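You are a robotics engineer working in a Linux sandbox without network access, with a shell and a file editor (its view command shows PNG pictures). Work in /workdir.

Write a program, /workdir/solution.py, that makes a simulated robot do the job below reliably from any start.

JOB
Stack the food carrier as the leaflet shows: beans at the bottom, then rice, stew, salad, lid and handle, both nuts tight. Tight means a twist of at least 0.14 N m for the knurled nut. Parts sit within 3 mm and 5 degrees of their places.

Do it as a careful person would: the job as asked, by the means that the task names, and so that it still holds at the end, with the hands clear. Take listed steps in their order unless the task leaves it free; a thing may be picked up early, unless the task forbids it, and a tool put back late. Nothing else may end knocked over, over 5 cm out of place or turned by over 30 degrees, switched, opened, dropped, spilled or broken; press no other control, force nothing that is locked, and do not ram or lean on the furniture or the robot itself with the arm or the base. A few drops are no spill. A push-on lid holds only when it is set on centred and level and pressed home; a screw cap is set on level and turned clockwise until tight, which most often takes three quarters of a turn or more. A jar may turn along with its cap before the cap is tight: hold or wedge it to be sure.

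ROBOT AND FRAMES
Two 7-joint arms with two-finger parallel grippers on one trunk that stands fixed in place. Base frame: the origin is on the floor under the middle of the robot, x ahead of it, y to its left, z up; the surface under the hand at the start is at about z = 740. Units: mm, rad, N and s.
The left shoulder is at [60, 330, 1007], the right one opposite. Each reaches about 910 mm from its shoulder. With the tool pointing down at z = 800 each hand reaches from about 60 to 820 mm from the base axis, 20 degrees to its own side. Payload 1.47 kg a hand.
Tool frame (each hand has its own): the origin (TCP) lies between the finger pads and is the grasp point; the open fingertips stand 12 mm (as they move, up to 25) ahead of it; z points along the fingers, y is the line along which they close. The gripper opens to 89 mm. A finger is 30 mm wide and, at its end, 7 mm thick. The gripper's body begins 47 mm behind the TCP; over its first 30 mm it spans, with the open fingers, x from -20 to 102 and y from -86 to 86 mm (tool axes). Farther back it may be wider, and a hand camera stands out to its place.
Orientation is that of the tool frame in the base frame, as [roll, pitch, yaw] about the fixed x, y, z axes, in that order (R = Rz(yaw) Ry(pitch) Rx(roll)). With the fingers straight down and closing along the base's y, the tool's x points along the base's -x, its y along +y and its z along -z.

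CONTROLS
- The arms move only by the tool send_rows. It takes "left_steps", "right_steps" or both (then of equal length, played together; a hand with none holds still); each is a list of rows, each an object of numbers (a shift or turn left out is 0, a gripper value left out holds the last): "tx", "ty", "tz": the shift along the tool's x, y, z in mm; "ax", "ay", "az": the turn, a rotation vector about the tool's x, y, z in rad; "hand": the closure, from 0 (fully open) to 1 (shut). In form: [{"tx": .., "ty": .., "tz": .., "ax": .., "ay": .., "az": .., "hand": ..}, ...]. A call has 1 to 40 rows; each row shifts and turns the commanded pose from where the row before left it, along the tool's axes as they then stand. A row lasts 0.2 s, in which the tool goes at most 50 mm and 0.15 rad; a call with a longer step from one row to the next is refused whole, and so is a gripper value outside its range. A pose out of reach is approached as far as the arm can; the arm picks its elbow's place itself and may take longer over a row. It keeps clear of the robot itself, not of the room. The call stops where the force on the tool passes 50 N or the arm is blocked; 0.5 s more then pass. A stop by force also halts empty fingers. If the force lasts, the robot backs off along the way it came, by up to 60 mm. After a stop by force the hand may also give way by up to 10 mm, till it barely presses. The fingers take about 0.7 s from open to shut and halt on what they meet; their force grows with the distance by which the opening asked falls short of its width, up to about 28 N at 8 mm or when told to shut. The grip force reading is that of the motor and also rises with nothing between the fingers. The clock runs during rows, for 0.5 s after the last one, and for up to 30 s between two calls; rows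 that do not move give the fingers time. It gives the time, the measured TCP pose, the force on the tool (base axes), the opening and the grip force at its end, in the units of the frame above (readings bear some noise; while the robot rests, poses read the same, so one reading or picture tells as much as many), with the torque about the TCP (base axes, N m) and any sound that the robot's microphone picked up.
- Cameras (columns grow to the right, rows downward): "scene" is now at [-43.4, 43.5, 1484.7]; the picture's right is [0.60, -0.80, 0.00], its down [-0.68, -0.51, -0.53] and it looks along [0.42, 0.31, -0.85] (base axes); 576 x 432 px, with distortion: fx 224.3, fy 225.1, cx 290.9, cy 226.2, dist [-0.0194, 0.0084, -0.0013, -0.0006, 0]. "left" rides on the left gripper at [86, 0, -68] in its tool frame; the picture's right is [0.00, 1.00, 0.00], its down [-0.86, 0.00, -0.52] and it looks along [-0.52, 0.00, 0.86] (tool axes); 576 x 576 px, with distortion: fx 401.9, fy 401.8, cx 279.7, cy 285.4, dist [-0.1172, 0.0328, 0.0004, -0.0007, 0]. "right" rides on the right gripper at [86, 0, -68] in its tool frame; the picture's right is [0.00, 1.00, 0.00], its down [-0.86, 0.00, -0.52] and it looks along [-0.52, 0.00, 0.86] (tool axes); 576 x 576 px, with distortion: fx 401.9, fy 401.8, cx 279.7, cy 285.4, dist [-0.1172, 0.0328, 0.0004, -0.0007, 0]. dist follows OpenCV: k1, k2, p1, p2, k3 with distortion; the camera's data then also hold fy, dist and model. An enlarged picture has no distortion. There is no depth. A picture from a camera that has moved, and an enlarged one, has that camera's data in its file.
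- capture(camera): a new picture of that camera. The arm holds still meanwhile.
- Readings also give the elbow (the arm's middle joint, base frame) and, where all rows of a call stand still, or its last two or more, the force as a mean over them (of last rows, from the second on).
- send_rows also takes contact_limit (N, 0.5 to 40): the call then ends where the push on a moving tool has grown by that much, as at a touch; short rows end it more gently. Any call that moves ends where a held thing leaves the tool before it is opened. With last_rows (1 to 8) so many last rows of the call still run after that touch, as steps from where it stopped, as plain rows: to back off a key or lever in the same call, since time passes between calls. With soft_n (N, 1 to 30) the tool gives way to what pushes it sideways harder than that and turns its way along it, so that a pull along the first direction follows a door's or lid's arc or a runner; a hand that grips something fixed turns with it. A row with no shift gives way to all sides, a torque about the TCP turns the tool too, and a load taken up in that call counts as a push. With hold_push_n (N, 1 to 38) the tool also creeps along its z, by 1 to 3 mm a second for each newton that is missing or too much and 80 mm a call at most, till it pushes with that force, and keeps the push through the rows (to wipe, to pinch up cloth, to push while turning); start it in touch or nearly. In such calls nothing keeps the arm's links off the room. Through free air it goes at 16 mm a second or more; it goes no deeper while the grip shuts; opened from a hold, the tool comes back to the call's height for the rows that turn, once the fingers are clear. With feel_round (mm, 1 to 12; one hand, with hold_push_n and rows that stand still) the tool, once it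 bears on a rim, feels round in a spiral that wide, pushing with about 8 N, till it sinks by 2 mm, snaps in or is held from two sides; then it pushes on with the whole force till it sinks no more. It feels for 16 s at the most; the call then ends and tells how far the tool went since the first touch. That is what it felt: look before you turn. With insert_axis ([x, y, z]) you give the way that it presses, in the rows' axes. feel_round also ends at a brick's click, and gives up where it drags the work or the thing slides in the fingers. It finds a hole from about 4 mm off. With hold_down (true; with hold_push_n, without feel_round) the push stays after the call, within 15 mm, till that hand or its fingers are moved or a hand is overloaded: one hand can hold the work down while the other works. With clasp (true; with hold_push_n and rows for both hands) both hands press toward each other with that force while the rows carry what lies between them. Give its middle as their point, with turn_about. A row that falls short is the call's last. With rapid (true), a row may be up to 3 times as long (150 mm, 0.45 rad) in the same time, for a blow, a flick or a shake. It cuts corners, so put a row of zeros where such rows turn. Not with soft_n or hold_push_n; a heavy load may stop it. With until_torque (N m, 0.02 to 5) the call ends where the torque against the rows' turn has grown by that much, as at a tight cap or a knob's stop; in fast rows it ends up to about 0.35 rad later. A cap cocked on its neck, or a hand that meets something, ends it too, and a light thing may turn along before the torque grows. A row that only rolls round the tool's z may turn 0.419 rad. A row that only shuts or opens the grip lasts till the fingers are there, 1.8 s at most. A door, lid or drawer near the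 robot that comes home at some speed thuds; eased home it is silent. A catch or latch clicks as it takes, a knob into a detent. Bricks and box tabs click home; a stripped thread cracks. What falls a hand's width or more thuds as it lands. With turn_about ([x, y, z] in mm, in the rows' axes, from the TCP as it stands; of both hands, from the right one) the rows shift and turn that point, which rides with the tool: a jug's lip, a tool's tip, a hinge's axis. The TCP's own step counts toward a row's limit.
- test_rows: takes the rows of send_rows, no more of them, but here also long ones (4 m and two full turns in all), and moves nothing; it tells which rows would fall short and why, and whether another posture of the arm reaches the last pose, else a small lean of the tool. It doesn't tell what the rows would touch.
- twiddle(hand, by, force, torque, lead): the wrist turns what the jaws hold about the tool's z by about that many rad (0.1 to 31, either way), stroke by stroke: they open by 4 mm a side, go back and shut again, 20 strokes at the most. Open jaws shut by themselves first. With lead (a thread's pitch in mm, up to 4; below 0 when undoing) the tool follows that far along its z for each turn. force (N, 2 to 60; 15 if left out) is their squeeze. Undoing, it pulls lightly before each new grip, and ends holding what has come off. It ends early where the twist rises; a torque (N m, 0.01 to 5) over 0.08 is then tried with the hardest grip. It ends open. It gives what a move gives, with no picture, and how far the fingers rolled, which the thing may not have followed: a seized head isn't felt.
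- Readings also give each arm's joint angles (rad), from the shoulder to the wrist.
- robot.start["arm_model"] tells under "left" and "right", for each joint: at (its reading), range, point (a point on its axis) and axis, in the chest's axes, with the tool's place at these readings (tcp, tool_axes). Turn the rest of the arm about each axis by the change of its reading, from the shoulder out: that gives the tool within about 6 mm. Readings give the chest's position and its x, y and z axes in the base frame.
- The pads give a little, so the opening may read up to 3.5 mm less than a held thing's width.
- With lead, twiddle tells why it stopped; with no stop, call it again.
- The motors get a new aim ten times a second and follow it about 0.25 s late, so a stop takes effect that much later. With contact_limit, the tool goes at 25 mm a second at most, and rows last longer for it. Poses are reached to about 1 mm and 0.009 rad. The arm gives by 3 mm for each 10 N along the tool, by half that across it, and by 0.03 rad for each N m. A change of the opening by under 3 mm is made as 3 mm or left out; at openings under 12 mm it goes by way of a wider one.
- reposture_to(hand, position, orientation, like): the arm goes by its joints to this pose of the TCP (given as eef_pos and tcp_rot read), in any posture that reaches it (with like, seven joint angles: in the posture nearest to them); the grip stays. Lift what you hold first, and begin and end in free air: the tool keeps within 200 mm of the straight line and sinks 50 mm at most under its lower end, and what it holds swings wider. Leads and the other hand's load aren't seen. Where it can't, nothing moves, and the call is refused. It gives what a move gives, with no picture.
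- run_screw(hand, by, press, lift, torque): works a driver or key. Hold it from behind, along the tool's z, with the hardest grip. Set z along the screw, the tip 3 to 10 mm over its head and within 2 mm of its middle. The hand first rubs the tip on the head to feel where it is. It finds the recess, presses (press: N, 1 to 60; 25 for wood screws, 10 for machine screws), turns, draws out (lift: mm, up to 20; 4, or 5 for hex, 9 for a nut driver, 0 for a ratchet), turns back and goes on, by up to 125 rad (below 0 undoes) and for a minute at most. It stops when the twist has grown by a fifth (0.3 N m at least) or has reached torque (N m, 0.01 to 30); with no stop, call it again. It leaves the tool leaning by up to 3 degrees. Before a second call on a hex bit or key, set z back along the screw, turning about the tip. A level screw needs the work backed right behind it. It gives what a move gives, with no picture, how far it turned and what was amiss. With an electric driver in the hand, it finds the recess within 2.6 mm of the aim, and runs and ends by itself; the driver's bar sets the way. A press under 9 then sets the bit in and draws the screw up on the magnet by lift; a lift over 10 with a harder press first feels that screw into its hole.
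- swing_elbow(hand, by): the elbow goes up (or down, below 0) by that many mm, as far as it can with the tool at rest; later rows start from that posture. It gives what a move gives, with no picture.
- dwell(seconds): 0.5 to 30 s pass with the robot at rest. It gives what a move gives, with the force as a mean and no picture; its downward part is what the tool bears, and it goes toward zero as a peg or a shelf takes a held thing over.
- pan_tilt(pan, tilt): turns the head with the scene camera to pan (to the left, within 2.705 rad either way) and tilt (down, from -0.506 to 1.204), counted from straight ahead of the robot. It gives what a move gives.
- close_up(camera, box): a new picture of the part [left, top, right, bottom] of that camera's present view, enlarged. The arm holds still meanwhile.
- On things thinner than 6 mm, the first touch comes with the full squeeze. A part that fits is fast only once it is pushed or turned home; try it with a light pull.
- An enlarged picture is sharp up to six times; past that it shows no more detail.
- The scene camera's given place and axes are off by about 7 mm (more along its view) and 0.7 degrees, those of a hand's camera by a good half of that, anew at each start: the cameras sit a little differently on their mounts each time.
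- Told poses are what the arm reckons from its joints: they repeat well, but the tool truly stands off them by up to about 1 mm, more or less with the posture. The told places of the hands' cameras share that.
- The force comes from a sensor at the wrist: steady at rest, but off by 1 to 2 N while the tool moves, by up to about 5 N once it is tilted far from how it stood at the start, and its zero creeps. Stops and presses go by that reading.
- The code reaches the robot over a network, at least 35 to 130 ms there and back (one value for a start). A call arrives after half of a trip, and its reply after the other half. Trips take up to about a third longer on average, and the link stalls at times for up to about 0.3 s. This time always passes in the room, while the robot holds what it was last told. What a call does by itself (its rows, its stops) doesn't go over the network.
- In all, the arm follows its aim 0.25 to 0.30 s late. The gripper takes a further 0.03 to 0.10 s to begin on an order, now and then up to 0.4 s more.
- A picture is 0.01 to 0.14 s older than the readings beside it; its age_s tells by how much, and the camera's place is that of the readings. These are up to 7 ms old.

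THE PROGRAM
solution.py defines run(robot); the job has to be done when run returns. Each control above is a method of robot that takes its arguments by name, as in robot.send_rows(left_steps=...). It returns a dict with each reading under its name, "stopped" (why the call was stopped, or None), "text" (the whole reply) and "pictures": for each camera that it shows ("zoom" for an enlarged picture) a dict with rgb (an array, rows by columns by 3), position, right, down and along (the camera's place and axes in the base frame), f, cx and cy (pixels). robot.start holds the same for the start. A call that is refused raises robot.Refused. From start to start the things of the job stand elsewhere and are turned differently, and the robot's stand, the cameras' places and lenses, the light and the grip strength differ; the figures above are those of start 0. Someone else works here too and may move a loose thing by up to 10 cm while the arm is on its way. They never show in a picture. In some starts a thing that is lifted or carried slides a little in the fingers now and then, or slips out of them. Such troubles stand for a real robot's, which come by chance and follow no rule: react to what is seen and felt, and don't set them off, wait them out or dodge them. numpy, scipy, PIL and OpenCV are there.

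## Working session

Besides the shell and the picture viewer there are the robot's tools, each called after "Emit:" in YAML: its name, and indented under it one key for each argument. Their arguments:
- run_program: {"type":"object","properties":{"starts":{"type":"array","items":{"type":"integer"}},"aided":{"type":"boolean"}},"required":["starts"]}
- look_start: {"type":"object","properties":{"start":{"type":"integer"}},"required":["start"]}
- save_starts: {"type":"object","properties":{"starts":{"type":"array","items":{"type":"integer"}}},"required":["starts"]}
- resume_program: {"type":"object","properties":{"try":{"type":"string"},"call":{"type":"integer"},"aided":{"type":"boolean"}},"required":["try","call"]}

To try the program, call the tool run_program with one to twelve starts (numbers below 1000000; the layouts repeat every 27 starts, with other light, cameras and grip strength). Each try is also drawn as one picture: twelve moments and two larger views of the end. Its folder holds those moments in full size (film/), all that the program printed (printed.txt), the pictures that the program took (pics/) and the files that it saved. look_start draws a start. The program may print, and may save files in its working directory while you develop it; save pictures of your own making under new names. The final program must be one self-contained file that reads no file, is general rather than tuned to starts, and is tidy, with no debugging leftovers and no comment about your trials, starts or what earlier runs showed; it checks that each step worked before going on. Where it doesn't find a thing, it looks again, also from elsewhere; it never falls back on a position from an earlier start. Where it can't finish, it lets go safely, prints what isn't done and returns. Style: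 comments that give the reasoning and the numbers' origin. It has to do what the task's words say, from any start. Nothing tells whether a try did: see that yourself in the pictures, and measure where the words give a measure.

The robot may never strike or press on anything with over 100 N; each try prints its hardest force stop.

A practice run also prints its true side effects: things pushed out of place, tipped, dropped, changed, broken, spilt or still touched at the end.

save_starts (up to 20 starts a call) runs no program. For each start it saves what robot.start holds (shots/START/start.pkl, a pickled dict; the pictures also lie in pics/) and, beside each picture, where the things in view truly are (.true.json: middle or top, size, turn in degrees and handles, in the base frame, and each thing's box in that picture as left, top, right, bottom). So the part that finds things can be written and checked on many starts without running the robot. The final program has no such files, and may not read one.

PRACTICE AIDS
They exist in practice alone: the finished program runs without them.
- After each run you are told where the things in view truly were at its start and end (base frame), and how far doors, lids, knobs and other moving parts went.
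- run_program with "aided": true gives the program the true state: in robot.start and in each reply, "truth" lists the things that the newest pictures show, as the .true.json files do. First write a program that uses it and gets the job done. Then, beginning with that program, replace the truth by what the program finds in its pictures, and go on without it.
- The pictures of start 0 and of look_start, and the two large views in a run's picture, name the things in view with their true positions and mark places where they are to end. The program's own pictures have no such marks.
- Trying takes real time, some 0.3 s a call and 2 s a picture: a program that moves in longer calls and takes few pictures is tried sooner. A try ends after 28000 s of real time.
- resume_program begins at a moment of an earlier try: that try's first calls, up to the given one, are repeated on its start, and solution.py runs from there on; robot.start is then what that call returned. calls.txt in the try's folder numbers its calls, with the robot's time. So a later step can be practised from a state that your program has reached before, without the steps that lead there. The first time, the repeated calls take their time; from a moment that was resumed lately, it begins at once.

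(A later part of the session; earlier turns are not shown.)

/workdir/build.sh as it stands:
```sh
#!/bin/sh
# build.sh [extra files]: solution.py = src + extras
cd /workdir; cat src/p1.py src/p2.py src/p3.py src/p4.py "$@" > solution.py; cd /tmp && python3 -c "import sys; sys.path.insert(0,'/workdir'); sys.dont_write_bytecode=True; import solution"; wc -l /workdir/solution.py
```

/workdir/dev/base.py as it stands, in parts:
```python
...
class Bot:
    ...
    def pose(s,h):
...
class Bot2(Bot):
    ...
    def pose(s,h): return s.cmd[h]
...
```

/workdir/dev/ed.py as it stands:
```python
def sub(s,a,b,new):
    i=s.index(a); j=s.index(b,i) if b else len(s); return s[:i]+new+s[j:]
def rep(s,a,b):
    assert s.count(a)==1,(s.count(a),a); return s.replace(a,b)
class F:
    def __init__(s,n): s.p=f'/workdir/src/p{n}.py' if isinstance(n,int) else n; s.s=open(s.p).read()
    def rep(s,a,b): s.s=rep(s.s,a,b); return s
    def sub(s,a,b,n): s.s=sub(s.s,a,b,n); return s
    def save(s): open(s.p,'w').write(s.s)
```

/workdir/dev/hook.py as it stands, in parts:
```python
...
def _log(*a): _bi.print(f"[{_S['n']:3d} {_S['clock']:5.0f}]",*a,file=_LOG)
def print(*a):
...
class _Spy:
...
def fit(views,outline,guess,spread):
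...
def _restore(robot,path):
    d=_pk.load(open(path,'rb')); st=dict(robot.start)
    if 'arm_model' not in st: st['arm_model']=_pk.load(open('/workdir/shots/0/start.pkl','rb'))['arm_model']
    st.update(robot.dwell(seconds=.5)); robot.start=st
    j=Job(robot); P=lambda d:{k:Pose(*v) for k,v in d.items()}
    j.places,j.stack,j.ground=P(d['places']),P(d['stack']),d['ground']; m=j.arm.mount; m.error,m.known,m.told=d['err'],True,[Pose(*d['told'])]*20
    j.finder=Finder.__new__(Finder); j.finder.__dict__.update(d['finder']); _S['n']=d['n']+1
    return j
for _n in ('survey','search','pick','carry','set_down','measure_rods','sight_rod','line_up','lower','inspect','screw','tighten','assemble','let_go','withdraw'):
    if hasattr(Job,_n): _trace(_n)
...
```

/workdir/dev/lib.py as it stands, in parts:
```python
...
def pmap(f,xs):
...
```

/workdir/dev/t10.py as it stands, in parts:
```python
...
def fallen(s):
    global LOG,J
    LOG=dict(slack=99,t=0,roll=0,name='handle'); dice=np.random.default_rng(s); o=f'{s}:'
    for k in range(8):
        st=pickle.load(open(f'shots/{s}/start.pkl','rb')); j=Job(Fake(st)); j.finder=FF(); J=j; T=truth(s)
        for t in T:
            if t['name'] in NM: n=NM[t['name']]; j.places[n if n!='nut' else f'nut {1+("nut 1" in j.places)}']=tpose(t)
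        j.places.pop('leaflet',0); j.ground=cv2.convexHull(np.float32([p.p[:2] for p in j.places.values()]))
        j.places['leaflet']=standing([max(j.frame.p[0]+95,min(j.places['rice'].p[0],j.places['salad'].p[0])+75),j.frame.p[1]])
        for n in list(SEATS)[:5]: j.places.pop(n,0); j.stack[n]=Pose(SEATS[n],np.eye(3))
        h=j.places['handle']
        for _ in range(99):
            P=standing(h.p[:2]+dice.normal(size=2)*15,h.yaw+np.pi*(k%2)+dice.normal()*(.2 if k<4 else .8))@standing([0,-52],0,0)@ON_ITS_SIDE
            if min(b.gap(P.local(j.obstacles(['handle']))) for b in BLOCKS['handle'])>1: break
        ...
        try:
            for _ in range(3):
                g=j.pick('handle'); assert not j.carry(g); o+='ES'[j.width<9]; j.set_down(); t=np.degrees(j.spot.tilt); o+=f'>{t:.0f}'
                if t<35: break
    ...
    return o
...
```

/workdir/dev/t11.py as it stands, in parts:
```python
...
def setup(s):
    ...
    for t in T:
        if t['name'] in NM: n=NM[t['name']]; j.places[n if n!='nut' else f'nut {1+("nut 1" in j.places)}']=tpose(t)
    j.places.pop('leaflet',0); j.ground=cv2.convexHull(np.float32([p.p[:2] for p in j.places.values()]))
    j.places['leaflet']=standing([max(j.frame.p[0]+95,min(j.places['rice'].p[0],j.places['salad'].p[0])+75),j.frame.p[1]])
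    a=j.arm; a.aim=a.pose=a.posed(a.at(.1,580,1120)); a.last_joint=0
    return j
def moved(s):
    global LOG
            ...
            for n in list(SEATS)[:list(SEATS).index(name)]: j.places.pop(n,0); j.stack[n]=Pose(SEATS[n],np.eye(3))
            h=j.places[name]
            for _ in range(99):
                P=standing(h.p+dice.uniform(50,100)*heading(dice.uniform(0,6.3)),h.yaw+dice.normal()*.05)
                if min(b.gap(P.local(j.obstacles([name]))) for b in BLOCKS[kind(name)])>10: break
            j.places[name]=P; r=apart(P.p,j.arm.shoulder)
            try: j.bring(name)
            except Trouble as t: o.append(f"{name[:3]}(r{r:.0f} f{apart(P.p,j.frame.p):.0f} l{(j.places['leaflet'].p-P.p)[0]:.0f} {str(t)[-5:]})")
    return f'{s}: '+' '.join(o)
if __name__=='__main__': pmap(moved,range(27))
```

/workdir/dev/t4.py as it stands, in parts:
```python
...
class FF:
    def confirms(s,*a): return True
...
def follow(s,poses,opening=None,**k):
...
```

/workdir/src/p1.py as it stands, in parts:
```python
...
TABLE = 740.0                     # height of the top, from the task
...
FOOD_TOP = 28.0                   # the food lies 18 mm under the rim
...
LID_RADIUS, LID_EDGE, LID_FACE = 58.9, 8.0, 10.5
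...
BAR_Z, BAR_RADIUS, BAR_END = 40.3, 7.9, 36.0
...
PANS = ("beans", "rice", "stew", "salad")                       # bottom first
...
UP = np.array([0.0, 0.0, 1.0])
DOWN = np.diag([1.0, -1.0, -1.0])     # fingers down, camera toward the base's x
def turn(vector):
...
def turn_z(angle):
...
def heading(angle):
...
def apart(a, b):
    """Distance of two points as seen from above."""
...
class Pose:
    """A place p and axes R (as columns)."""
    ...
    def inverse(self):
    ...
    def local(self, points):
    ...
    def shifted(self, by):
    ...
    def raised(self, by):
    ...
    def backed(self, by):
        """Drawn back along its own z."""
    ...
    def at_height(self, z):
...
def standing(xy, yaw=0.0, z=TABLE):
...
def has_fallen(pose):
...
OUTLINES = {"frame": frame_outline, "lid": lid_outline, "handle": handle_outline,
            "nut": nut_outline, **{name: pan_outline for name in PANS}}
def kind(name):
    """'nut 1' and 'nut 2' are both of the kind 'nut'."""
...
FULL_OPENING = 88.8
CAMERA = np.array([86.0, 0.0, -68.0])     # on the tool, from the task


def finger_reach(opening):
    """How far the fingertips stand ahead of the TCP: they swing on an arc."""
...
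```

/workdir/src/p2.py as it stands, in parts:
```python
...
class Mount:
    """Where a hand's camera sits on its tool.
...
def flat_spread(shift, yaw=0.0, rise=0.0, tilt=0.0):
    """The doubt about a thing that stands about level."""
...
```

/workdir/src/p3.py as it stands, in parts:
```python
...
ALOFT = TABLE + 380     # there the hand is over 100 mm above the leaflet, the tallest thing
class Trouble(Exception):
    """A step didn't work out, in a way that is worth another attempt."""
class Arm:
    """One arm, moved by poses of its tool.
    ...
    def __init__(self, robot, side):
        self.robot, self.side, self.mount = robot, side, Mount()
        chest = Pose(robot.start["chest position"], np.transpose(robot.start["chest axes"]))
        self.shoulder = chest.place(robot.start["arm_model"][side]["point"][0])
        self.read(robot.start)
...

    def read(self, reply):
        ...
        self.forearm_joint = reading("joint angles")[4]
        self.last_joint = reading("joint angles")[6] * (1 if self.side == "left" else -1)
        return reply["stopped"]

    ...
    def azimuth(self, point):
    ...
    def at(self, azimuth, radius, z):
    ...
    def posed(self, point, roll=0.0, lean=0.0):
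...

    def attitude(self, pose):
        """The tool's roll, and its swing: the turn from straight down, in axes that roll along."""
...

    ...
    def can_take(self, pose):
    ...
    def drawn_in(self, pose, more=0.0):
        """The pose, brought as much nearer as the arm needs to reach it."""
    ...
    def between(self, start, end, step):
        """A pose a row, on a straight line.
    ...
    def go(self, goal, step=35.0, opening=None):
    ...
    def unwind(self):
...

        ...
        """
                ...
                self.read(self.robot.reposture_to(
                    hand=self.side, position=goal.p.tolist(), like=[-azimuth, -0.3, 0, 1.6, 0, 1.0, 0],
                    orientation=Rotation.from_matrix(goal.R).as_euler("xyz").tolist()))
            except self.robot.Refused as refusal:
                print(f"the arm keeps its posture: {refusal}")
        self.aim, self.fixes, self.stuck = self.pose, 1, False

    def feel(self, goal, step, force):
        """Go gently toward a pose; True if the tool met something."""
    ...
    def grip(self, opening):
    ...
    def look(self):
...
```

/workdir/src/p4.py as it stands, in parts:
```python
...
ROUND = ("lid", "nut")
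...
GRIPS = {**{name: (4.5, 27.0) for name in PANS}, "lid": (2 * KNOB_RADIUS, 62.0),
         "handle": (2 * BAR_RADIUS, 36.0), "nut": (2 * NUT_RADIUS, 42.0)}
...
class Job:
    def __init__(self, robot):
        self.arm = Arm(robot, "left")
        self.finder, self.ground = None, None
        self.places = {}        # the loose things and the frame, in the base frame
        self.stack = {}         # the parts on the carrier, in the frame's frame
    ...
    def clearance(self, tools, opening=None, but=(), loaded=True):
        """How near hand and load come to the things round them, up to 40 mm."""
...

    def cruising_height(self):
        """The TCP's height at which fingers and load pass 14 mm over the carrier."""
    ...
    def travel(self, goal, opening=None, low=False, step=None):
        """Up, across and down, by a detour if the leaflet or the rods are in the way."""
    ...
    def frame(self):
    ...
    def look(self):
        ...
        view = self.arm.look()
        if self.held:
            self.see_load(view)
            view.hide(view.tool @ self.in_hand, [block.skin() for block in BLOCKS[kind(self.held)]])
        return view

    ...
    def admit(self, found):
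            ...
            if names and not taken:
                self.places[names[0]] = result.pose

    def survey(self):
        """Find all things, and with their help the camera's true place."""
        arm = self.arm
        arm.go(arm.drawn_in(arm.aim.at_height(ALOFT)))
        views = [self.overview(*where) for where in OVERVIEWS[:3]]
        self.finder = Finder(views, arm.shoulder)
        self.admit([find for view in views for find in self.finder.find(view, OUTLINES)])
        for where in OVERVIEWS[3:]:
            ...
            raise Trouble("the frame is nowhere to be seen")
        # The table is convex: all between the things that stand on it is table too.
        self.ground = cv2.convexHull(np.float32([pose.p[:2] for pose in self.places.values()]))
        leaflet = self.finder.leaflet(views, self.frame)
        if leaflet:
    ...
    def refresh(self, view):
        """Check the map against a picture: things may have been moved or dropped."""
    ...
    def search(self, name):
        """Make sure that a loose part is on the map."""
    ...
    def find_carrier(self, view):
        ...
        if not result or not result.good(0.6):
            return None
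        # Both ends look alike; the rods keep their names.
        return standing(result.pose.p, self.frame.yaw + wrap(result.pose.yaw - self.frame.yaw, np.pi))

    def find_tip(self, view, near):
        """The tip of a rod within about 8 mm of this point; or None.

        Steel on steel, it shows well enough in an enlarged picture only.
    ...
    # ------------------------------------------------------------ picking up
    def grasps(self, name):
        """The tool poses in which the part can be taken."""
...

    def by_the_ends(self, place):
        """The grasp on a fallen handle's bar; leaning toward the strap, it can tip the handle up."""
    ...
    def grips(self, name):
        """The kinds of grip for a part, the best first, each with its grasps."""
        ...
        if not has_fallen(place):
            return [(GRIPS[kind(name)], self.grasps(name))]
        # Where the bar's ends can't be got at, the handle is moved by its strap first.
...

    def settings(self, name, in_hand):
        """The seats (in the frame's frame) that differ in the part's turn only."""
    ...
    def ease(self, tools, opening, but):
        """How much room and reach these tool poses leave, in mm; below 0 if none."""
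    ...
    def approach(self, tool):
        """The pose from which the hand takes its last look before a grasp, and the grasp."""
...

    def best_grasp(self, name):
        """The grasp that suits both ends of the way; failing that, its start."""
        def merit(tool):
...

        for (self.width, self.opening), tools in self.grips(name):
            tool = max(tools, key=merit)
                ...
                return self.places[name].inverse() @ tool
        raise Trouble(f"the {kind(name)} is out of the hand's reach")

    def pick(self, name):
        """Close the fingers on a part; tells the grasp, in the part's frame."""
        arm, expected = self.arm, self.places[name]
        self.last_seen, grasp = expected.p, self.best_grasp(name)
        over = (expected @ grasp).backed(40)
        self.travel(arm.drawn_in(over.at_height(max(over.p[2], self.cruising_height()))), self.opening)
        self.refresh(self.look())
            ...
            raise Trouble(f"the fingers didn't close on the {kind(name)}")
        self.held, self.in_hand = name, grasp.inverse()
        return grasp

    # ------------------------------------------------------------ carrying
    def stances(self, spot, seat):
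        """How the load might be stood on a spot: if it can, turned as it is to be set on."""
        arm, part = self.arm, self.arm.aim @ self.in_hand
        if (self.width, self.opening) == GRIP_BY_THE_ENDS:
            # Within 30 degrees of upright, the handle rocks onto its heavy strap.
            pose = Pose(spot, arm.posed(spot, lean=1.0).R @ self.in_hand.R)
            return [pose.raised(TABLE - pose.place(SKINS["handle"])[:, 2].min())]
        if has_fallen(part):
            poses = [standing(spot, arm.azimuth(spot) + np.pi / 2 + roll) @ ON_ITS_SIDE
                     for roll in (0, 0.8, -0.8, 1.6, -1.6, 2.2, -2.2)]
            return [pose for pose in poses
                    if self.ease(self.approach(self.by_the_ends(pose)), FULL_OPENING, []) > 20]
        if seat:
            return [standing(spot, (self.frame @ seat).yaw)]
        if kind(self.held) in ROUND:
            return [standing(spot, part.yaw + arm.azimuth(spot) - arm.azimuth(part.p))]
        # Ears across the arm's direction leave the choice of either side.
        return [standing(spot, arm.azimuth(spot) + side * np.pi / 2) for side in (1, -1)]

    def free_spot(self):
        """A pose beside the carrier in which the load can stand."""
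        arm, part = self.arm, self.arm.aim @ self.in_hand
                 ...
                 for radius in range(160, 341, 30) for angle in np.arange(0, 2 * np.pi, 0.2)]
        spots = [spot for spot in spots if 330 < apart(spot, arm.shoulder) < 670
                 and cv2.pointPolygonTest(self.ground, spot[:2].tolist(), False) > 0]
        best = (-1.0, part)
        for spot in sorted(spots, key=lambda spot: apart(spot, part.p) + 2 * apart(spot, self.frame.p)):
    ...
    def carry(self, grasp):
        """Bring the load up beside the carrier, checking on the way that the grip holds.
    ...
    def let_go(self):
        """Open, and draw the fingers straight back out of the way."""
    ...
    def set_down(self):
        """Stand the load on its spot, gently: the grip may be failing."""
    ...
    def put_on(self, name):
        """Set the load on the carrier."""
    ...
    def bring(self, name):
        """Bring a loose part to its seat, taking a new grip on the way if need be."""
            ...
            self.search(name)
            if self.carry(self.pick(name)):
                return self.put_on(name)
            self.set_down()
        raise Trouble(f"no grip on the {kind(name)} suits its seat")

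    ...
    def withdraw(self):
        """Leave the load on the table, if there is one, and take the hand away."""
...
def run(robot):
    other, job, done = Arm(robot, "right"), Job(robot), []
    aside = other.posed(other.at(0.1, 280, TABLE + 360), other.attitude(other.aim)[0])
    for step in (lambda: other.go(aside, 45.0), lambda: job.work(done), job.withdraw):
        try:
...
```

```bash
cd /workdir; cp -r src src_v3; cd dev; cat > /tmp/ed1.py <<'E'
from ed import F
F(4).rep('''        self.finder, self.ground = None, None
''','''        self.finder = None
        self.ground = []        # where things have been seen to stand on the table
''').rep('''                self.places[names[0]] = result.pose
''','''                self.places[names[0]] = result.pose
                self.ground.append(result.pose.p[:2])
''').rep('''        # The table is convex: all between the things that stand on it is table too.
        self.ground = cv2.convexHull(np.float32([pose.p[:2] for pose in self.places.values()]))
''','').rep('''    def cruising_height(self):''','''    def on_table(self, point):
        """The table is convex: all between the things that stand on it is table too."""
        return cv2.pointPolygonTest(cv2.convexHull(np.float32(self.ground)), point[:2].tolist(), False) > 0

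    def cruising_height(self):''').rep('''        spots = [spot for spot in spots if 330 < apart(spot, arm.shoulder) < 670
                 and cv2.pointPolygonTest(self.ground, spot[:2].tolist(), False) > 0]
''','''        spots = [spot for spot in spots if 330 < apart(spot, arm.shoulder) < 670 and self.on_table(spot)]
''').sub('''    def grasps(self, name):''','''    def by_the_ends(self, place):''','''    def by_the_wall(self, place, at, side, lean=0.0):
        """A grasp on a pan, this angle from an ear; the fingertips stay 1 mm over the food."""
        tips = 56.3 * heading(at) + (FOOD_TOP + 1 + FINGER_SIDE * np.sin(lean)) * UP
        axes = turn_z(at - side * np.pi / 2) @ turn([0, -lean, 0]) @ DOWN
        return place @ Pose(tips, axes).backed(finger_reach(GRIPS[PANS[0]][1]))

    def leaning(self, point, leans, opening):
        """Poses that lean outward, to reach farther, with the fingertips' lower corner at a point."""
        for lean in leans:
            for swerve in (0.0, 0.25, -0.25, 0.5, -0.5):      # to pass the leaflet
                axes = turn_z(swerve) @ self.arm.posed(point, lean=lean).R
                # The more upright a finger, the more of its width counts.
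                short = max(1.0, FINGER_SIDE - 20 * lean) * heading(self.arm.azimuth(point) + swerve)
                yield Pose(point - short - axes @ [-FINGER_SIDE, 0, finger_reach(opening)], axes)

    def grasps(self, name, place):
        """The tool poses in which an upright part can be lifted."""
        if name in PANS:
            # 72 degrees from an ear, the hand passes the rods and its camera sees that ear.
            return [self.by_the_wall(place, ear + side * np.radians(72), side)
                    for ear in (0, np.pi) for side in (1, -1)]
        if name == "handle":
            # The bar is round, so the hand may lean over it, away from the carrier.
            return [place @ Pose(BAR_Z * UP, turn_z(ear) @ turn([lean, 0, 0]) @ DOWN).backed(7)
                    for ear in (0, np.pi) for lean in np.arange(-4, 5) * 0.2]
        floor, width = place.place([0, 0, LID_FACE + 1.2 if name == "lid" else 2.5]), GRIPS[kind(name)][0]
        return [self.arm.posed(floor + finger_reach(width) * UP, roll) for roll in (0.0, 0.8, -0.8, 1.6, -1.6)] \\
            + list(self.leaning(floor, np.arange(0.15, 1.0, 0.07), width))

''').rep("self.grasps(name))]","self.grasps(name, place))]").rep('''    def settings(self, name, in_hand):''','''    def handholds(self, name):
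        """Like grips(), but good only for sliding a part along the table."""
        place = self.places[name]
        if name in PANS:
            return [(GRIPS[name], [self.by_the_wall(place, ear + np.radians(at), side, lean)
                                   for ear in (0, np.pi) for at in range(40, 141, 20)
                                   for side in (1, -1) for lean in (0.0, 0.3, 0.6)])]
        if name == "lid":         # shut fingers, on the near side of its face
            point = place.p - 46 * heading(self.arm.azimuth(place.p)) + (LID_FACE + 1) * UP
            return [((0.0, 0.0), list(self.leaning(point, (0.7, 0.85, 1.0), 0.0)))]
        return []

    def settings(self, name, in_hand):''').rep('''    def best_grasp(self, name):
        """The grasp that suits both ends of the way; failing that, its start."""''','''    def best_grasp(self, name, grips):
        """In the part's frame, the grasp that suits both ends of the way, else its start; or None."""''').rep("tools in self.grips(name):","tools in grips:").rep('''        raise Trouble(f"the {kind(name)} is out of the hand's reach")

    def pick(self, name):
        """Close the fingers on a part; tells the grasp, in the part's frame."""
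        arm, expected = self.arm, self.places[name]
        self.last_seen, grasp = expected.p, self.best_grasp(name)
        over = (expected @ grasp).backed(40)
''','''        return None

    def pick(self, name, grasp):
        """Close the fingers on a part."""
        arm, expected = self.arm, self.places[name]
        self.last_seen, over = expected.p, (expected @ grasp).backed(40)
''').rep('''        self.held, self.in_hand = name, grasp.inverse()
        return grasp
''','''        self.held, self.in_hand = name, grasp.inverse()

    def drag(self, name):
        """Slide a part that can't be lifted where it is to a place nearby where it can."""
        arm, place = self.arm, self.places[name]
        grasp = self.best_grasp(name, self.handholds(name))
        if not grasp:
            raise Trouble(f"the {kind(name)} is out of the hand's reach")

        def merit(shift):
            way, end = arm.between(arm.aim, arm.aim.shifted(shift), 10.0), place.shifted(shift)
            if not (self.on_table(end.p) and arm.can_take(way[-1]) and self.clearance(way) > 3):
                return -np.inf
            return max(self.ease(self.approach(tool), GRIPS[kind(name)][1], [])
                       for tool in self.grasps(name, end))

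        self.pick(name, grasp)
        shift = max((far * heading(angle) for far in (50, 100) for angle in np.arange(0, 2 * np.pi, 0.3)), key=merit)
        try:
            if merit(shift) > -np.inf:
                arm.feel(arm.aim.raised(-6), 1.0, 4.0)
                arm.go(arm.aim.shifted(shift), 4.0)
        finally:
            self.let_go()
''').rep('''            if self.carry(self.pick(name)):
                return self.put_on(name)
            self.set_down()
''','''            grasp = self.best_grasp(name, self.grips(name))
            if not grasp:
                self.drag(name)
                continue
            self.pick(name, grasp)
            if self.carry(grasp):
                return self.put_on(name)
            self.set_down()
''').save()
F(1).rep('''CAMERA = np.array([86.0, 0.0, -68.0])     # on the tool, from the task
''','''FINGER_SIDE = 15.0                        # half a finger's width, and ...
CAMERA = np.array([86.0, 0.0, -68.0])     # ... the camera's place on the tool, from the task
''').save()
E
PYTHONPATH=. python3 /tmp/ed1.py
sed -i 's/j.ground=cv2.convexHull(np.float32(\[p.p\[:2\] for p in j.places.values()\]))/j.ground=[p.p[:2] for p in j.places.values()]/' t4.py t10.py t11.py
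sed -i "s/g=j.pick('handle'); assert/g=j.best_grasp('handle',j.grips('handle')); j.pick('handle',g); assert/" t10.py
python3 - <<'E'
s=open('t11.py').read()
s=s.replace("j.places[name]=P; r=","j.places[name]=P; j.ground.append(P.p[:2]); global J; J=j; r=")
s=s.replace("            h=j.places[name]\n","            h=j.places[name]\n            if s in(12,13,25) and name not in PANS: j.places['frame']=j.frame.shifted(-25*heading(j.arm.azimuth(j.frame.p)))\n")
s=s.replace("            try: j.bring(name)\n","            try:\n                j.bring(name)\n                if 'D' in LOG: o.append(name[:3]+'+'*LOG['D'])\n")
s=s.replace("if __name__=='__main__': pmap","""_dr=Job.drag
def dr(s,n):
    _lg=s.let_go
    def lg(): s.places[n]=(s.arm.aim@s.in_hand).at_height(740); _lg()
    s.let_go=lg
    try: _dr(s,n); LOG['D']=LOG.get('D',0)+1
    finally: del s.let_go
Job.drag=dr
_f=Arm.follow
def fo(s,p,opening=None,**k):
    r=_f(s,p,opening,**k)
    if opening==0: s.opening=J.width
    return r
Arm.follow=fo
if __name__=='__main__': pmap""")
open('t11.py','w').write(s)
s=open('hook.py').read()
s=s.replace("P(d['stack']),d['ground'];","P(d['stack']),list(np.reshape(d['ground'],(-1,2)));").replace("'carry',","'carry','drag',")
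open('hook.py','w').write(s)
E
time python3 t11.py 5
```

```text
0: ric+ lid+
1: lid+
2: lid+
3: 
4: nut(r906 f497 l-158 reach) nut(r897 f481 l-154 reach) nut(r904 f479 l-166 reach)
5: ric+ lid+ lid+
6: lid+
7: 
8: ric+
9: 
10: ric+ lid+
11: ric+ lid+
12: 
13: lid+
14: ric+ nut(r898 f496 l-13 reach) nut(r895 f500 l-4 reach) nut(r877 f309 l-108 reach) nut(r926 f404 l-123 reach) nut(r893 f353 l-106 reach)
15: 
16: lid+
17: lid+
18: ric+
19: lid+ lid+ lid+ lid+
20: 
21: lid+
22: 
23: lid+ lid+
24: ric+ ric+ ric+ lid+ lid+ lid+
25: ric+ lid+ lid+ han(r473 f117 l244 reach)
26: han(r413 f83 l199 reach)
real	2m56.471s
user	5m47.010s
sys	0m0.864s
```

```bash
cd /workdir/dev; cat > /tmp/ed1.py <<'E'
from ed import F
F(3).rep('''        self.robot, self.side, self.mount = robot, side, Mount()
''','''        self.robot, self.side, self.mount = robot, side, Mount()
        self.mirror = 1 if side == "left" else -1
''').rep('''[6] * (1 if self.side == "left" else -1)''','''[6] * self.mirror''').rep('''                    hand=self.side, position=goal.p.tolist(), like=[-azimuth, -0.3, 0, 1.6, 0, 1.0, 0],
                    orientation=Rotation.from_matrix(goal.R).as_euler("xyz").tolist()))
''','''                    hand=self.side, position=goal.p.tolist(),
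                    orientation=Rotation.from_matrix(goal.R).as_euler("xyz").tolist(),
                    like=[-azimuth * self.mirror, -0.3, 0, 1.6, 0, 1.0, 0]))      # elbow up, no twist
''').rep('''    def attitude(self, pose):''','''    def parked(self):
        """A pose high up and close in, out of the other arm's way."""
        roll = np.clip(self.attitude(self.aim)[0], -self.ROLL, self.ROLL)
        return self.posed(self.at(0.1, 280, ALOFT - 20), roll)

    def attitude(self, pose):''').save()
F(4).rep('''        self.arm = Arm(robot, "left")
''','''        self.arm, self.other = Arm(robot, "left"), Arm(robot, "right")
''').rep('''            return [((0.0, 0.0), list(self.leaning(point, (0.7, 0.85, 1.0), 0.0)))]
        return []
''','''            return [((0.0, 0.0), self.leaning(point, (0.7, 0.85, 1.0), 0.0))]
        if name == "handle" and not has_fallen(place):      # across an end of its strap
            return [((26.2, 42.0), [
                place @ standing([0, 0], end, 0) @ Pose([-68, 0, 1.5 + FINGER_SIDE * np.sin(lean)],
                                                        turn([0, -lean, 0]) @ DOWN).backed(finger_reach(27))
                for end in (0, np.pi) for lean in (0.0, 0.3, 0.6)])]
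        return self.grips(name)
''').sub('''    def pick(self, name, grasp):''','''    # ------------------------------------------------------------ carrying''','''    def sight_part(self, name, grasp):
        """Go to a part, looking at it from high up and once more from just above."""
        arm, expected = self.arm, self.places[name]
        over = (expected @ grasp).backed(40)
        self.travel(arm.drawn_in(over.at_height(max(over.p[2], self.cruising_height()))), self.opening)
        self.refresh(self.look())
        if name not in self.places or apart(self.places[name].p, expected.p) > 15:
            raise Trouble(f"the {kind(name)} isn't where it was")
        self.travel(self.approach(self.places[name] @ grasp)[0], low=True)
        spread = flat_spread(2.5, 0.03 * (kind(name) not in ROUND), 0.7)
        view = self.look()
        result = fit([view], OUTLINES[kind(name)], self.places.pop(name), spread)
        if not self.finder.confirms(view, kind(name), result):
            raise Trouble(f"the {kind(name)} isn't where it was")
        return result.pose

    def pick(self, name, grasp):
        """Close the fingers on a part."""
        arm, self.last_seen = self.arm, self.places[name].p
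        if arm.mount.known:
            tool = self.sight_part(name, grasp) @ grasp
        else:                     # the right hand goes by what the left one's camera has seen
            tool = self.places.pop(name) @ grasp
            self.travel(self.approach(tool)[0], self.opening)
        arm.go(arm.drawn_in(tool.backed(30)), 10.0)
        if arm.feel(tool, 5.0, 4.0) and tool.local(arm.pose.p)[2] < -4:
            self.let_go()
            raise Trouble(f"the fingers met something on their way to the {kind(name)}")
        arm.follow([arm.aim])
        arm.grip(0.0)
        if abs(arm.opening - self.width) > 3.0:
            self.let_go()
            raise Trouble(f"the fingers didn't close on the {kind(name)}")
        self.held, self.in_hand = name, grasp.inverse()

    def change_hands(self):
        try:
            self.travel(self.arm.parked())
        finally:
            self.arm, self.other = self.other, self.arm

    def drag(self, name):
        """Slide a part that can't be lifted where it is to a place nearby where it can."""
        def merit(shift):
            end = self.places[name].shifted(shift)
            return self.on_table(end.p) * max(self.ease(self.approach(tool), GRIPS[kind(name)][1], [name])
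                                              for tool in self.grasps(name, end))

        shifts = [far * heading(angle) for far in (50, 100) for angle in np.arange(0, 2 * np.pi, 0.3)]
        shifts.sort(key=merit, reverse=True)
        if not self.best_grasp(name, self.handholds(name)) and self.other.azimuth(self.places[name].p) < 0.6:
            self.change_hands()
        arm = self.arm
        try:
            grasp = self.best_grasp(name, self.handholds(name))
            if not grasp:
                raise Trouble(f"the {kind(name)} is out of reach")
            self.pick(name, grasp)
            arm.feel(arm.aim.raised(-5), 1.0, 3.0)      # to bear on it lightly
            for shift in shifts:
                way = arm.between(arm.aim, arm.aim.shifted(shift), 4.0)
                if arm.can_take(way[-1]) and self.clearance(way[::3]) > 3:
                    return arm.run(way)
        finally:
            if self.held:
                self.let_go()
            if arm.side == "right":
                self.change_hands()

''').rep('''        arm = self.arm
        if self.held:
            self.set_down()
        self.travel(arm.posed(arm.at(0.3, 380, TABLE + 360)))
''','''        if self.held:
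            self.set_down()
        self.travel(self.arm.parked())
''').rep('''    other, job, done = Arm(robot, "right"), Job(robot), []
    aside = other.posed(other.at(0.1, 280, TABLE + 360), other.attitude(other.aim)[0])
    for step in (lambda: other.go(aside, 45.0), lambda''','''    job, done = Job(robot), []
    for step in (lambda: job.other.go(job.other.parked(), 45.0), lambda''').save()
E
PYTHONPATH=. python3 /tmp/ed1.py
python3 - <<'E'
s=open('t11.py').read()
s=s.replace("    a=j.arm; a.aim=a.pose=a.posed(a.at(.1,580,1120)); a.last_joint=0\n","    a=j.arm; a.aim=a.pose=a.posed(a.at(.1,580,1120)); a.last_joint=0; a.mount.known=True; j.other.go(j.other.parked())\n")
s=s.replace("pmap(moved,range(27))","pmap(moved,eval(sys.argv[2]))")
open('t11.py','w').write(s)
for f in ('t4.py','t10.py'):
    s=open(f).read().replace("a.last_joint=0","a.last_joint=0; a.mount.known=True"); open(f,'w').write(s)
E
time python3 t11.py 5 "[4,14,25,26,24,19]"; grep -n "assemble beans" ../runs/024_start73/log.txt
cat > e10.py <<'E'

# ---- experiment (resume): drag things
def run(robot):
    r=_Spy(robot); j=_restore(r,'/workdir/runs/024_start73/state_beans.pkl')
    hh=j.handholds
    def far(name):
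        if kind(name)=='nut' and j.arm.side=='left': return [((1,1),[j.arm.posed(np.array([2000,0,0.]))])]
        return [(g,[t for t in ts if t.tilt>LEAN[kind(name)]]) for g,ts in hh(name)]
    j.handholds=far
    nut=max(('nut 1','nut 2'),key=lambda n:j.places[n].p[0])
    for name in ('lid','rice','handle',nut):
        try:
            j.search(name); p=j.places[name].p; j.drag(name); j.search(name); print(name,p,j.places[name].p)
        except Trouble as t: print(name,t)
        except Exception: _log(_tb.format_exc()); raise
    j.withdraw()
LEAN=dict(lid=.95,rice=.5,handle=.5,nut=0.1)
E
cd ..; ./build.sh dev/hook.py dev/e10.py
```

```text
4: nut(r906 f497 l-158 reach) nut(r897 f481 l-154 reach) nut(r904 f479 l-166 reach)
14: ric+ nut+ nut+ nut(r877 f309 l-108 reach) nut(r926 f404 l-123 reach) nut(r893 f353 l-106 reach)
25: ric+ lid+ lid+ han+
26: han(r413 f83 l199  seat)
24: ric+ ric+ ric+ lid+ lid+ lid+
19: lid+ lid+ lid+ lid+
30:[ 18    42] >> assemble beans
2032 /workdir/solution.py
real	1m2.688s
user	1m59.894s
sys	0m0.209s
```

Emit:
resume_program:
  try: "024_start73"
  call: 18
  aided: true

```text
start 73: the program crashed; ended at 44 s after 1 calls; force stops 0; side effects: none; picture: runs/025_start73/film.png
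truly, at the start (base frame, mm): carrier frame middle [695.0, 331.0, 843.0], turned -57.0 degrees; black bean pan middle [573.0, 65.0, 763.0], turned -89.0 degrees; white rice pan middle [724.0, 539.0, 763.0], turned -89.0 degrees; red stew pan middle [535.0, 665.0, 763.0], turned 46.0 degrees; green salad pan middle [714.0, 107.0, 763.0], turned -84.0 degrees; carrier lid middle [800.0, 759.0, 751.0], turned 35.0 degrees; carrying handle middle [540.0, 396.0, 764.0], turned -103.0 degrees; knurled nut middle [659.0, -66.0, 748.0], turned 153.0 degrees; knurled nut middle [814.0, -58.0, 748.0], turned 133.0 degrees
truly, at the end (base frame, mm): carrier frame middle [695.0, 331.0, 843.0], turned -57.0 degrees; black bean pan middle [573.0, 65.0, 763.0], turned -89.0 degrees; white rice pan middle [724.0, 539.0, 763.0], turned -89.0 degrees; red stew pan middle [535.0, 665.0, 763.0], turned 46.0 degrees; green salad pan middle [714.0, 107.0, 763.0], turned -84.0 degrees; carrier lid middle [800.0, 759.0, 751.0], turned 35.0 degrees; carrying handle middle [540.0, 396.0, 764.0], turned -103.0 degrees; knurled nut middle [659.0, -66.0, 748.0], turned 153.0 degrees; knurled nut middle [814.0, -58.0, 748.0], turned 133.0 degrees; food carrier leaflet middle [908.0, 330.0, 873.0], turned -90.0 degrees; washing-up liquid middle [1100.0, 320.0, 1012.0], turned 90.0 degrees
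Traceback (most recent call last):
  File "solution.py", line 2028, in run
    j.search(name); p=j.places[name].p; j.drag(name); j.search(name); print(name,p,j.places[name].p)
                                        ~~~~~~^^^^^^
  File "solution.py", line 1991, in g
    o=f(s,*a,**k)
  File "solution.py", line 1640, in drag
    if not self.best_grasp(name, self.handholds(name)) and self.other.azimuth(self.places[name].p) < 0.6:
           ~~~~~~~~~~~~~~~^^^^^^^^^^^^^^^^^^^^^^^^^^^^
  File "solution.py", line 1585, in best_grasp
    tool = max(tools, key=merit)
  File "solution.py", line 1581, in merit
    onward = self.best_setting(name, tool.inverse() @ self.places[name])[0]
             ~~~~~~~~~~~~~~~~~^^^^^^^^^^^^^^^^^^^^^^^^^^^^^^^^^^^^^^^^^^
  File "solution.py", line 1565, in best_setting
    for seat in self.settings(name, in_hand):
                ~~~~~~~~~~~~~^^^^^^^^^^^^^^^
  File "solution.py", line 1545, in settings
    point[:2] = self.stack[PANS[-1]].p[:2]
                ~~~~~~~~~~^^^^^^^^^^
KeyError: 'salad'
```

```bash
cd /workdir/dev; cat > /tmp/d.py <<'E'
import sys; sys.argv=['x','5']
src=open('/workdir/dev/t11.py').read().replace("if __name__=='__main__': pmap(moved,eval(sys.argv[2]))","")
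exec(src)
_p=Job.pick
def p(s,n,g):
    if n=='handle': print('pick',s.places[n].p,round(np.degrees(s.places[n].yaw)),s.frame.p,round(np.degrees(s.frame.yaw)),s.width,round((s.places[n]@g).tilt,2))
    _p(s,n,g)
Job.pick=p
print(moved(26))
E
python3 /tmp/d.py
```

```text
pick [261.27 510.78 740.  ] -100 [486. 554. 740.] -95 15.8 0.0
pick [301.64 510.16 740.  ] -104 [486. 554. 740.] -95 15.8 0.0
pick [403.61 559.62 740.  ] -104 [486. 554. 740.] -95 26.2 0.3
pick [403.61 559.62 740.  ] -104 [486. 554. 740.] -95 26.2 0.3
pick [403.61 559.62 740.  ] -104 [486. 554. 740.] -95 26.2 0.3
pick [403.61 559.62 740.  ] -104 [486. 554. 740.] -95 26.2 0.3
pick [294.03 501.63 740.  ] -100 [486. 554. 740.] -95 15.8 0.0
pick [323.48 438.41 740.  ] -102 [486. 554. 740.] -95 15.8 0.0
26: han(r413 f83 l199  seat)
```

```bash
cd /workdir/dev; sed -i 's/^    _p(s,n,g)/    _p(s,n,g)\n    if s.width==26.2: a=s.arm; print(a.slack(a.aim),a.attitude(a.aim)[0],s.clearance([a.aim]),s.clearance([a.aim],loaded=False))/' /tmp/d.py; python3 /tmp/d.py | sed -n 3,4p; sed -i 's/^    hh=j.handholds/    hh=j.handholds; j.best_setting=lambda *a:(-1,None)/' e10.py; cd ..; ./build.sh dev/hook.py dev/e10.py
```

```text
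pick [403.61 559.62 740.  ] -104 [486. 554. 740.] -95 26.2 0.3
396.78418879210005 0.8748855958079051 7.311096530088537 7.311096530088537
2032 /workdir/solution.py
```

Emit:
resume_program:
  try: "024_start73"
  call: 18
  aided: true

```text
start 73: the program ran to its end; ended at 139 s after 53 calls; force stops 0; side effects: none; picture: runs/026_start73/film.png
truly, at the start (base frame, mm): carrier frame middle [695.0, 331.0, 843.0], turned -57.0 degrees; black bean pan middle [573.0, 65.0, 763.0], turned -89.0 degrees; white rice pan middle [724.0, 539.0, 763.0], turned -89.0 degrees; red stew pan middle [535.0, 665.0, 763.0], turned 46.0 degrees; green salad pan middle [714.0, 107.0, 763.0], turned -84.0 degrees; carrier lid middle [800.0, 759.0, 751.0], turned 35.0 degrees; carrying handle middle [540.0, 396.0, 764.0], turned -103.0 degrees; knurled nut middle [659.0, -66.0, 748.0], turned 153.0 degrees; knurled nut middle [814.0, -58.0, 748.0], turned 133.0 degrees
truly, at the end (base frame, mm): carrier frame middle [695.0, 331.0, 843.0], turned -57.0 degrees; black bean pan middle [573.0, 65.0, 763.0], turned -89.0 degrees; white rice pan middle [697.0, 633.0, 763.0], turned -96.0 degrees; red stew pan middle [527.0, 662.0, 763.0], turned 47.0 degrees; green salad pan middle [714.0, 107.0, 763.0], turned -84.0 degrees; carrying handle middle [543.0, 402.0, 764.0], turned -101.0 degrees; knurled nut middle [659.0, -66.0, 748.0], turned 153.0 degrees; knurled nut middle [766.0, -52.0, 748.0], turned 132.0 degrees
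[33] lid [799.38 758.93 740.  ] [759.18 742.66 740.  ]
[47] rice [724.   539.29 740.  ] [696.69 633.39 740.  ]
[57] handle the fingers didn't close on the handle
[70] nut 1 [814.37 -57.17 740.  ] [766.02 -51.02 740.  ]
```

```bash
cd /workdir; grep -v ">> \(search\|let_go\)\|fit refresh" runs/026_start73/log.txt | sed 's/J7.*J56 \[[^]]*\]//; s/M \[[^]]*\]//' | awk -F'[][ ]+' '$2>=22 && $2<=58' | grep -v "truth" | cut -c1-150; grep truth runs/026_start73/log.txt | grep -o "^.\{12\}\|\(stew\|rice\|lid\|handle\)([^)]*)" | tr '\n' ' ' | sed 's/\[/\n[/g'
```

```text
[ 22    50] send_rows 6  [714.7, 722.7, 797.8]  F [0.2, -0.2, -0.1]  w 0.0 
[ 23    50]    fit sight_part lid q0.99 s0.96 at [800.2 758.9 740.9] yaw2.0 tilt0.0 d [ 0.2 -0.2  0.9] [0. 0. 0.] ov1
[ 24    52] send_rows 2  [723.3, 724.9, 794.4]  F [0.0, 0.1, 0.0]  w 0.0 
[ 25    54] send_rows 7 {'contact_limit': 4.0} [747.5, 731.5, 777.8]  F [-0.3, -0.3, 0.0]  w 0.0 
[ 26    55] send_rows 1  [747.4, 731.5, 778.1]  F [-0.2, -0.2, -0.1]  w 0.0 
[ 27    56] send_rows 1  [747.4, 731.5, 778.1]  F [-0.3, -0.2, 0.0]  w 0.0 
[ 28    57] send_rows 5 {'contact_limit': 3.0} [747.4, 731.9, 775.3]  F [-0.3, -0.2, 2.4]  w 0.0 
[ 29    61] send_rows 14  [702.4, 709.7, 774.7]  F [0.8, -0.1, 3.0]  w 0.0 
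[ 30    62] send_rows 1  [702.4, 709.7, 774.7]  F [0.9, 0.1, 2.9]  w 0.0 
[ 31    63] send_rows 4  [675.6, 701.2, 792.1]  F [-0.2, -0.2, -0.2]  w 0.0 
[ 32    66] send_rows 11  [665.6, 681.4, 1121.3]  F [-0.3, -0.1, -0.3]  w 88.7 
[ 33    66] PRINT lid [799.38 758.93 740.  ] [759.18 742.66 740.  ]
[ 33    66] >> drag rice
[ 33    66] >> pick rice
[ 34    68] send_rows 6  [659.0, 557.5, 991.5]  F [-0.2, 0.0, -0.1]  w 26.9 
[ 36    70] send_rows 5  [660.3, 558.0, 831.2]  F [-0.1, -0.4, -0.3]  w 26.9 
[ 37    70]    fit sight_part rice q0.96 s0.94 at [724.9 540.4 740.6] yaw91.2 tilt0.0 d [0.6 0.2 0.6] [ 0.  0. -0.] ov3
[ 38    71] send_rows 2  [664.1, 562.2, 824.1]  F [-0.2, -0.3, -0.1]  w 26.9 
[ 39    73] send_rows 6 {'contact_limit': 4.0} [676.9, 573.3, 799.7]  F [-0.4, 0.0, 0.0]  w 26.9 
[ 40    74] send_rows 1  [677.0, 573.5, 799.0]  F [-0.3, -0.2, -0.1]  w 26.9 
[ 41    75] send_rows 1  [677.1, 573.7, 799.1]  F [-0.1, -0.4, -0.3]  w 4.8 
[ 42    76] send_rows 5 {'contact_limit': 3.0} [677.1, 573.7, 799.1]  F [0.2, -0.4, -0.1]  w 4.8 row 4: TOUCH; 
[ 43    83] send_rows 27  [654.9, 670.8, 799.0]  F [0.5, -0.8, 0.1]  w 4.8 
[ 44    84] send_rows 1  [653.9, 670.5, 799.0]  F [-0.3, -0.3, -0.5]  w 26.9 
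[ 45    85] send_rows 4  [640.0, 657.9, 827.1]  F [-0.1, -0.3, -0.5]  w 26.9 
[ 46    88] send_rows 11  [637.8, 512.9, 1121.6]  F [0.0, -0.3, -0.3]  w 88.4 
[ 47    88] PRINT rice [724.   539.29 740.  ] [696.69 633.39 740.  ]
[ 47    88] >> drag handle
[ 47    88] >> pick handle
[ 48    92] send_rows 9  [515.9, 294.1, 991.1]  F [-0.3, -0.4, -0.2]  w 41.7 
[ 50    94] send_rows 6  [516.2, 295.2, 804.1]  F [-0.1, -0.5, -0.3]  w 41.7 
[ 51    94]    fit sight_part handle q0.94 s0.89 at [539.5 397.1 739.6] yaw77.4 tilt0.0 d [ 0.4 -0.4 -0.4] [0.  0.  0.1] ov4
[ 52    95] send_rows 3  [517.3, 300.4, 795.0]  F [0.0, -0.3, -0.2]  w 41.7 
[ 53    97] send_rows 7 {'contact_limit': 4.0} [520.9, 317.4, 770.2]  F [0.0, -0.4, 0.1]  w 41.7 
[ 54    98] send_rows 1  [521.0, 317.3, 770.4]  F [0.1, -0.4, 0.0]  w 41.7 
[ 55    99] send_rows 1  [521.6, 316.4, 772.2]  F [-0.6, -1.2, 4.2]  w 0.0 
[ 56   101] send_rows 1  [521.5, 316.3, 772.6]  F [-0.3, 0.0, -0.4]  w 41.7 
[ 57   102] send_rows 4  [516.3, 298.8, 798.0]  F [-0.3, -0.1, -0.5]  w 41.7 
[ 57   102] PRINT handle the fingers didn't close on the handle
[ 57   102] >> drag nut 1
[ 58   107] send_rows 13  [337.8, 358.7, 1099.8]  F [-0.2, -0.3, -0.1]  w 41.7 
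[ 58   107] >> pick nut 1

[ 21    48]  rice(724,539,740,y-89,t0) stew(535,665,740,y46,t0) lid(800,759,740,y35,t0) handle(540,396,740,y-103,t0) 
[ 23    50]  rice(724,539,740,y-89,t0) stew(535,665,740,y46,t0) lid(800,759,740,y35,t0) handle(540,396,740,y-103,t0) 
[ 33    66]  rice(724,539,740,y-89,t0) stew(527,662,740,y47,t0) lid(760,742,740,y40,t0) handle(540,396,740,y-103,t0) 
[ 35    68]  rice(724,539,740,y-89,t0) stew(527,662,740,y47,t0) lid(760,742,740,y40,t0) handle(540,396,740,y-103,t0) 
[ 37    70]  rice(724,539,740,y-89,t0) stew(527,662,740,y47,t0) lid(760,742,740,y40,t0) handle(540,396,740,y-103,t0) 
[ 47    88]  rice(697,633,740,y-96,t0) stew(527,662,740,y47,t0) lid(760,742,740,y40,t0) handle(540,396,740,y-103,t0) 
[ 49    92]  rice(697,633,740,y-96,t0) stew(527,662,740,y47,t0) lid(760,742,740,y40,t0) handle(540,396,740,y-103,t0) 
[ 51    94]  rice(697,633,740,y-96,t0) stew(527,662,740,y47,t0) lid(760,742,740,y40,t0) handle(540,396,740,y-103,t0) 
[ 70   134]  rice(697,633,740,y-96,t0) stew(527,662,740,y47,t0) lid(760,742,740,y40,t0) handle(543,402,740,y-101,t0) 
```

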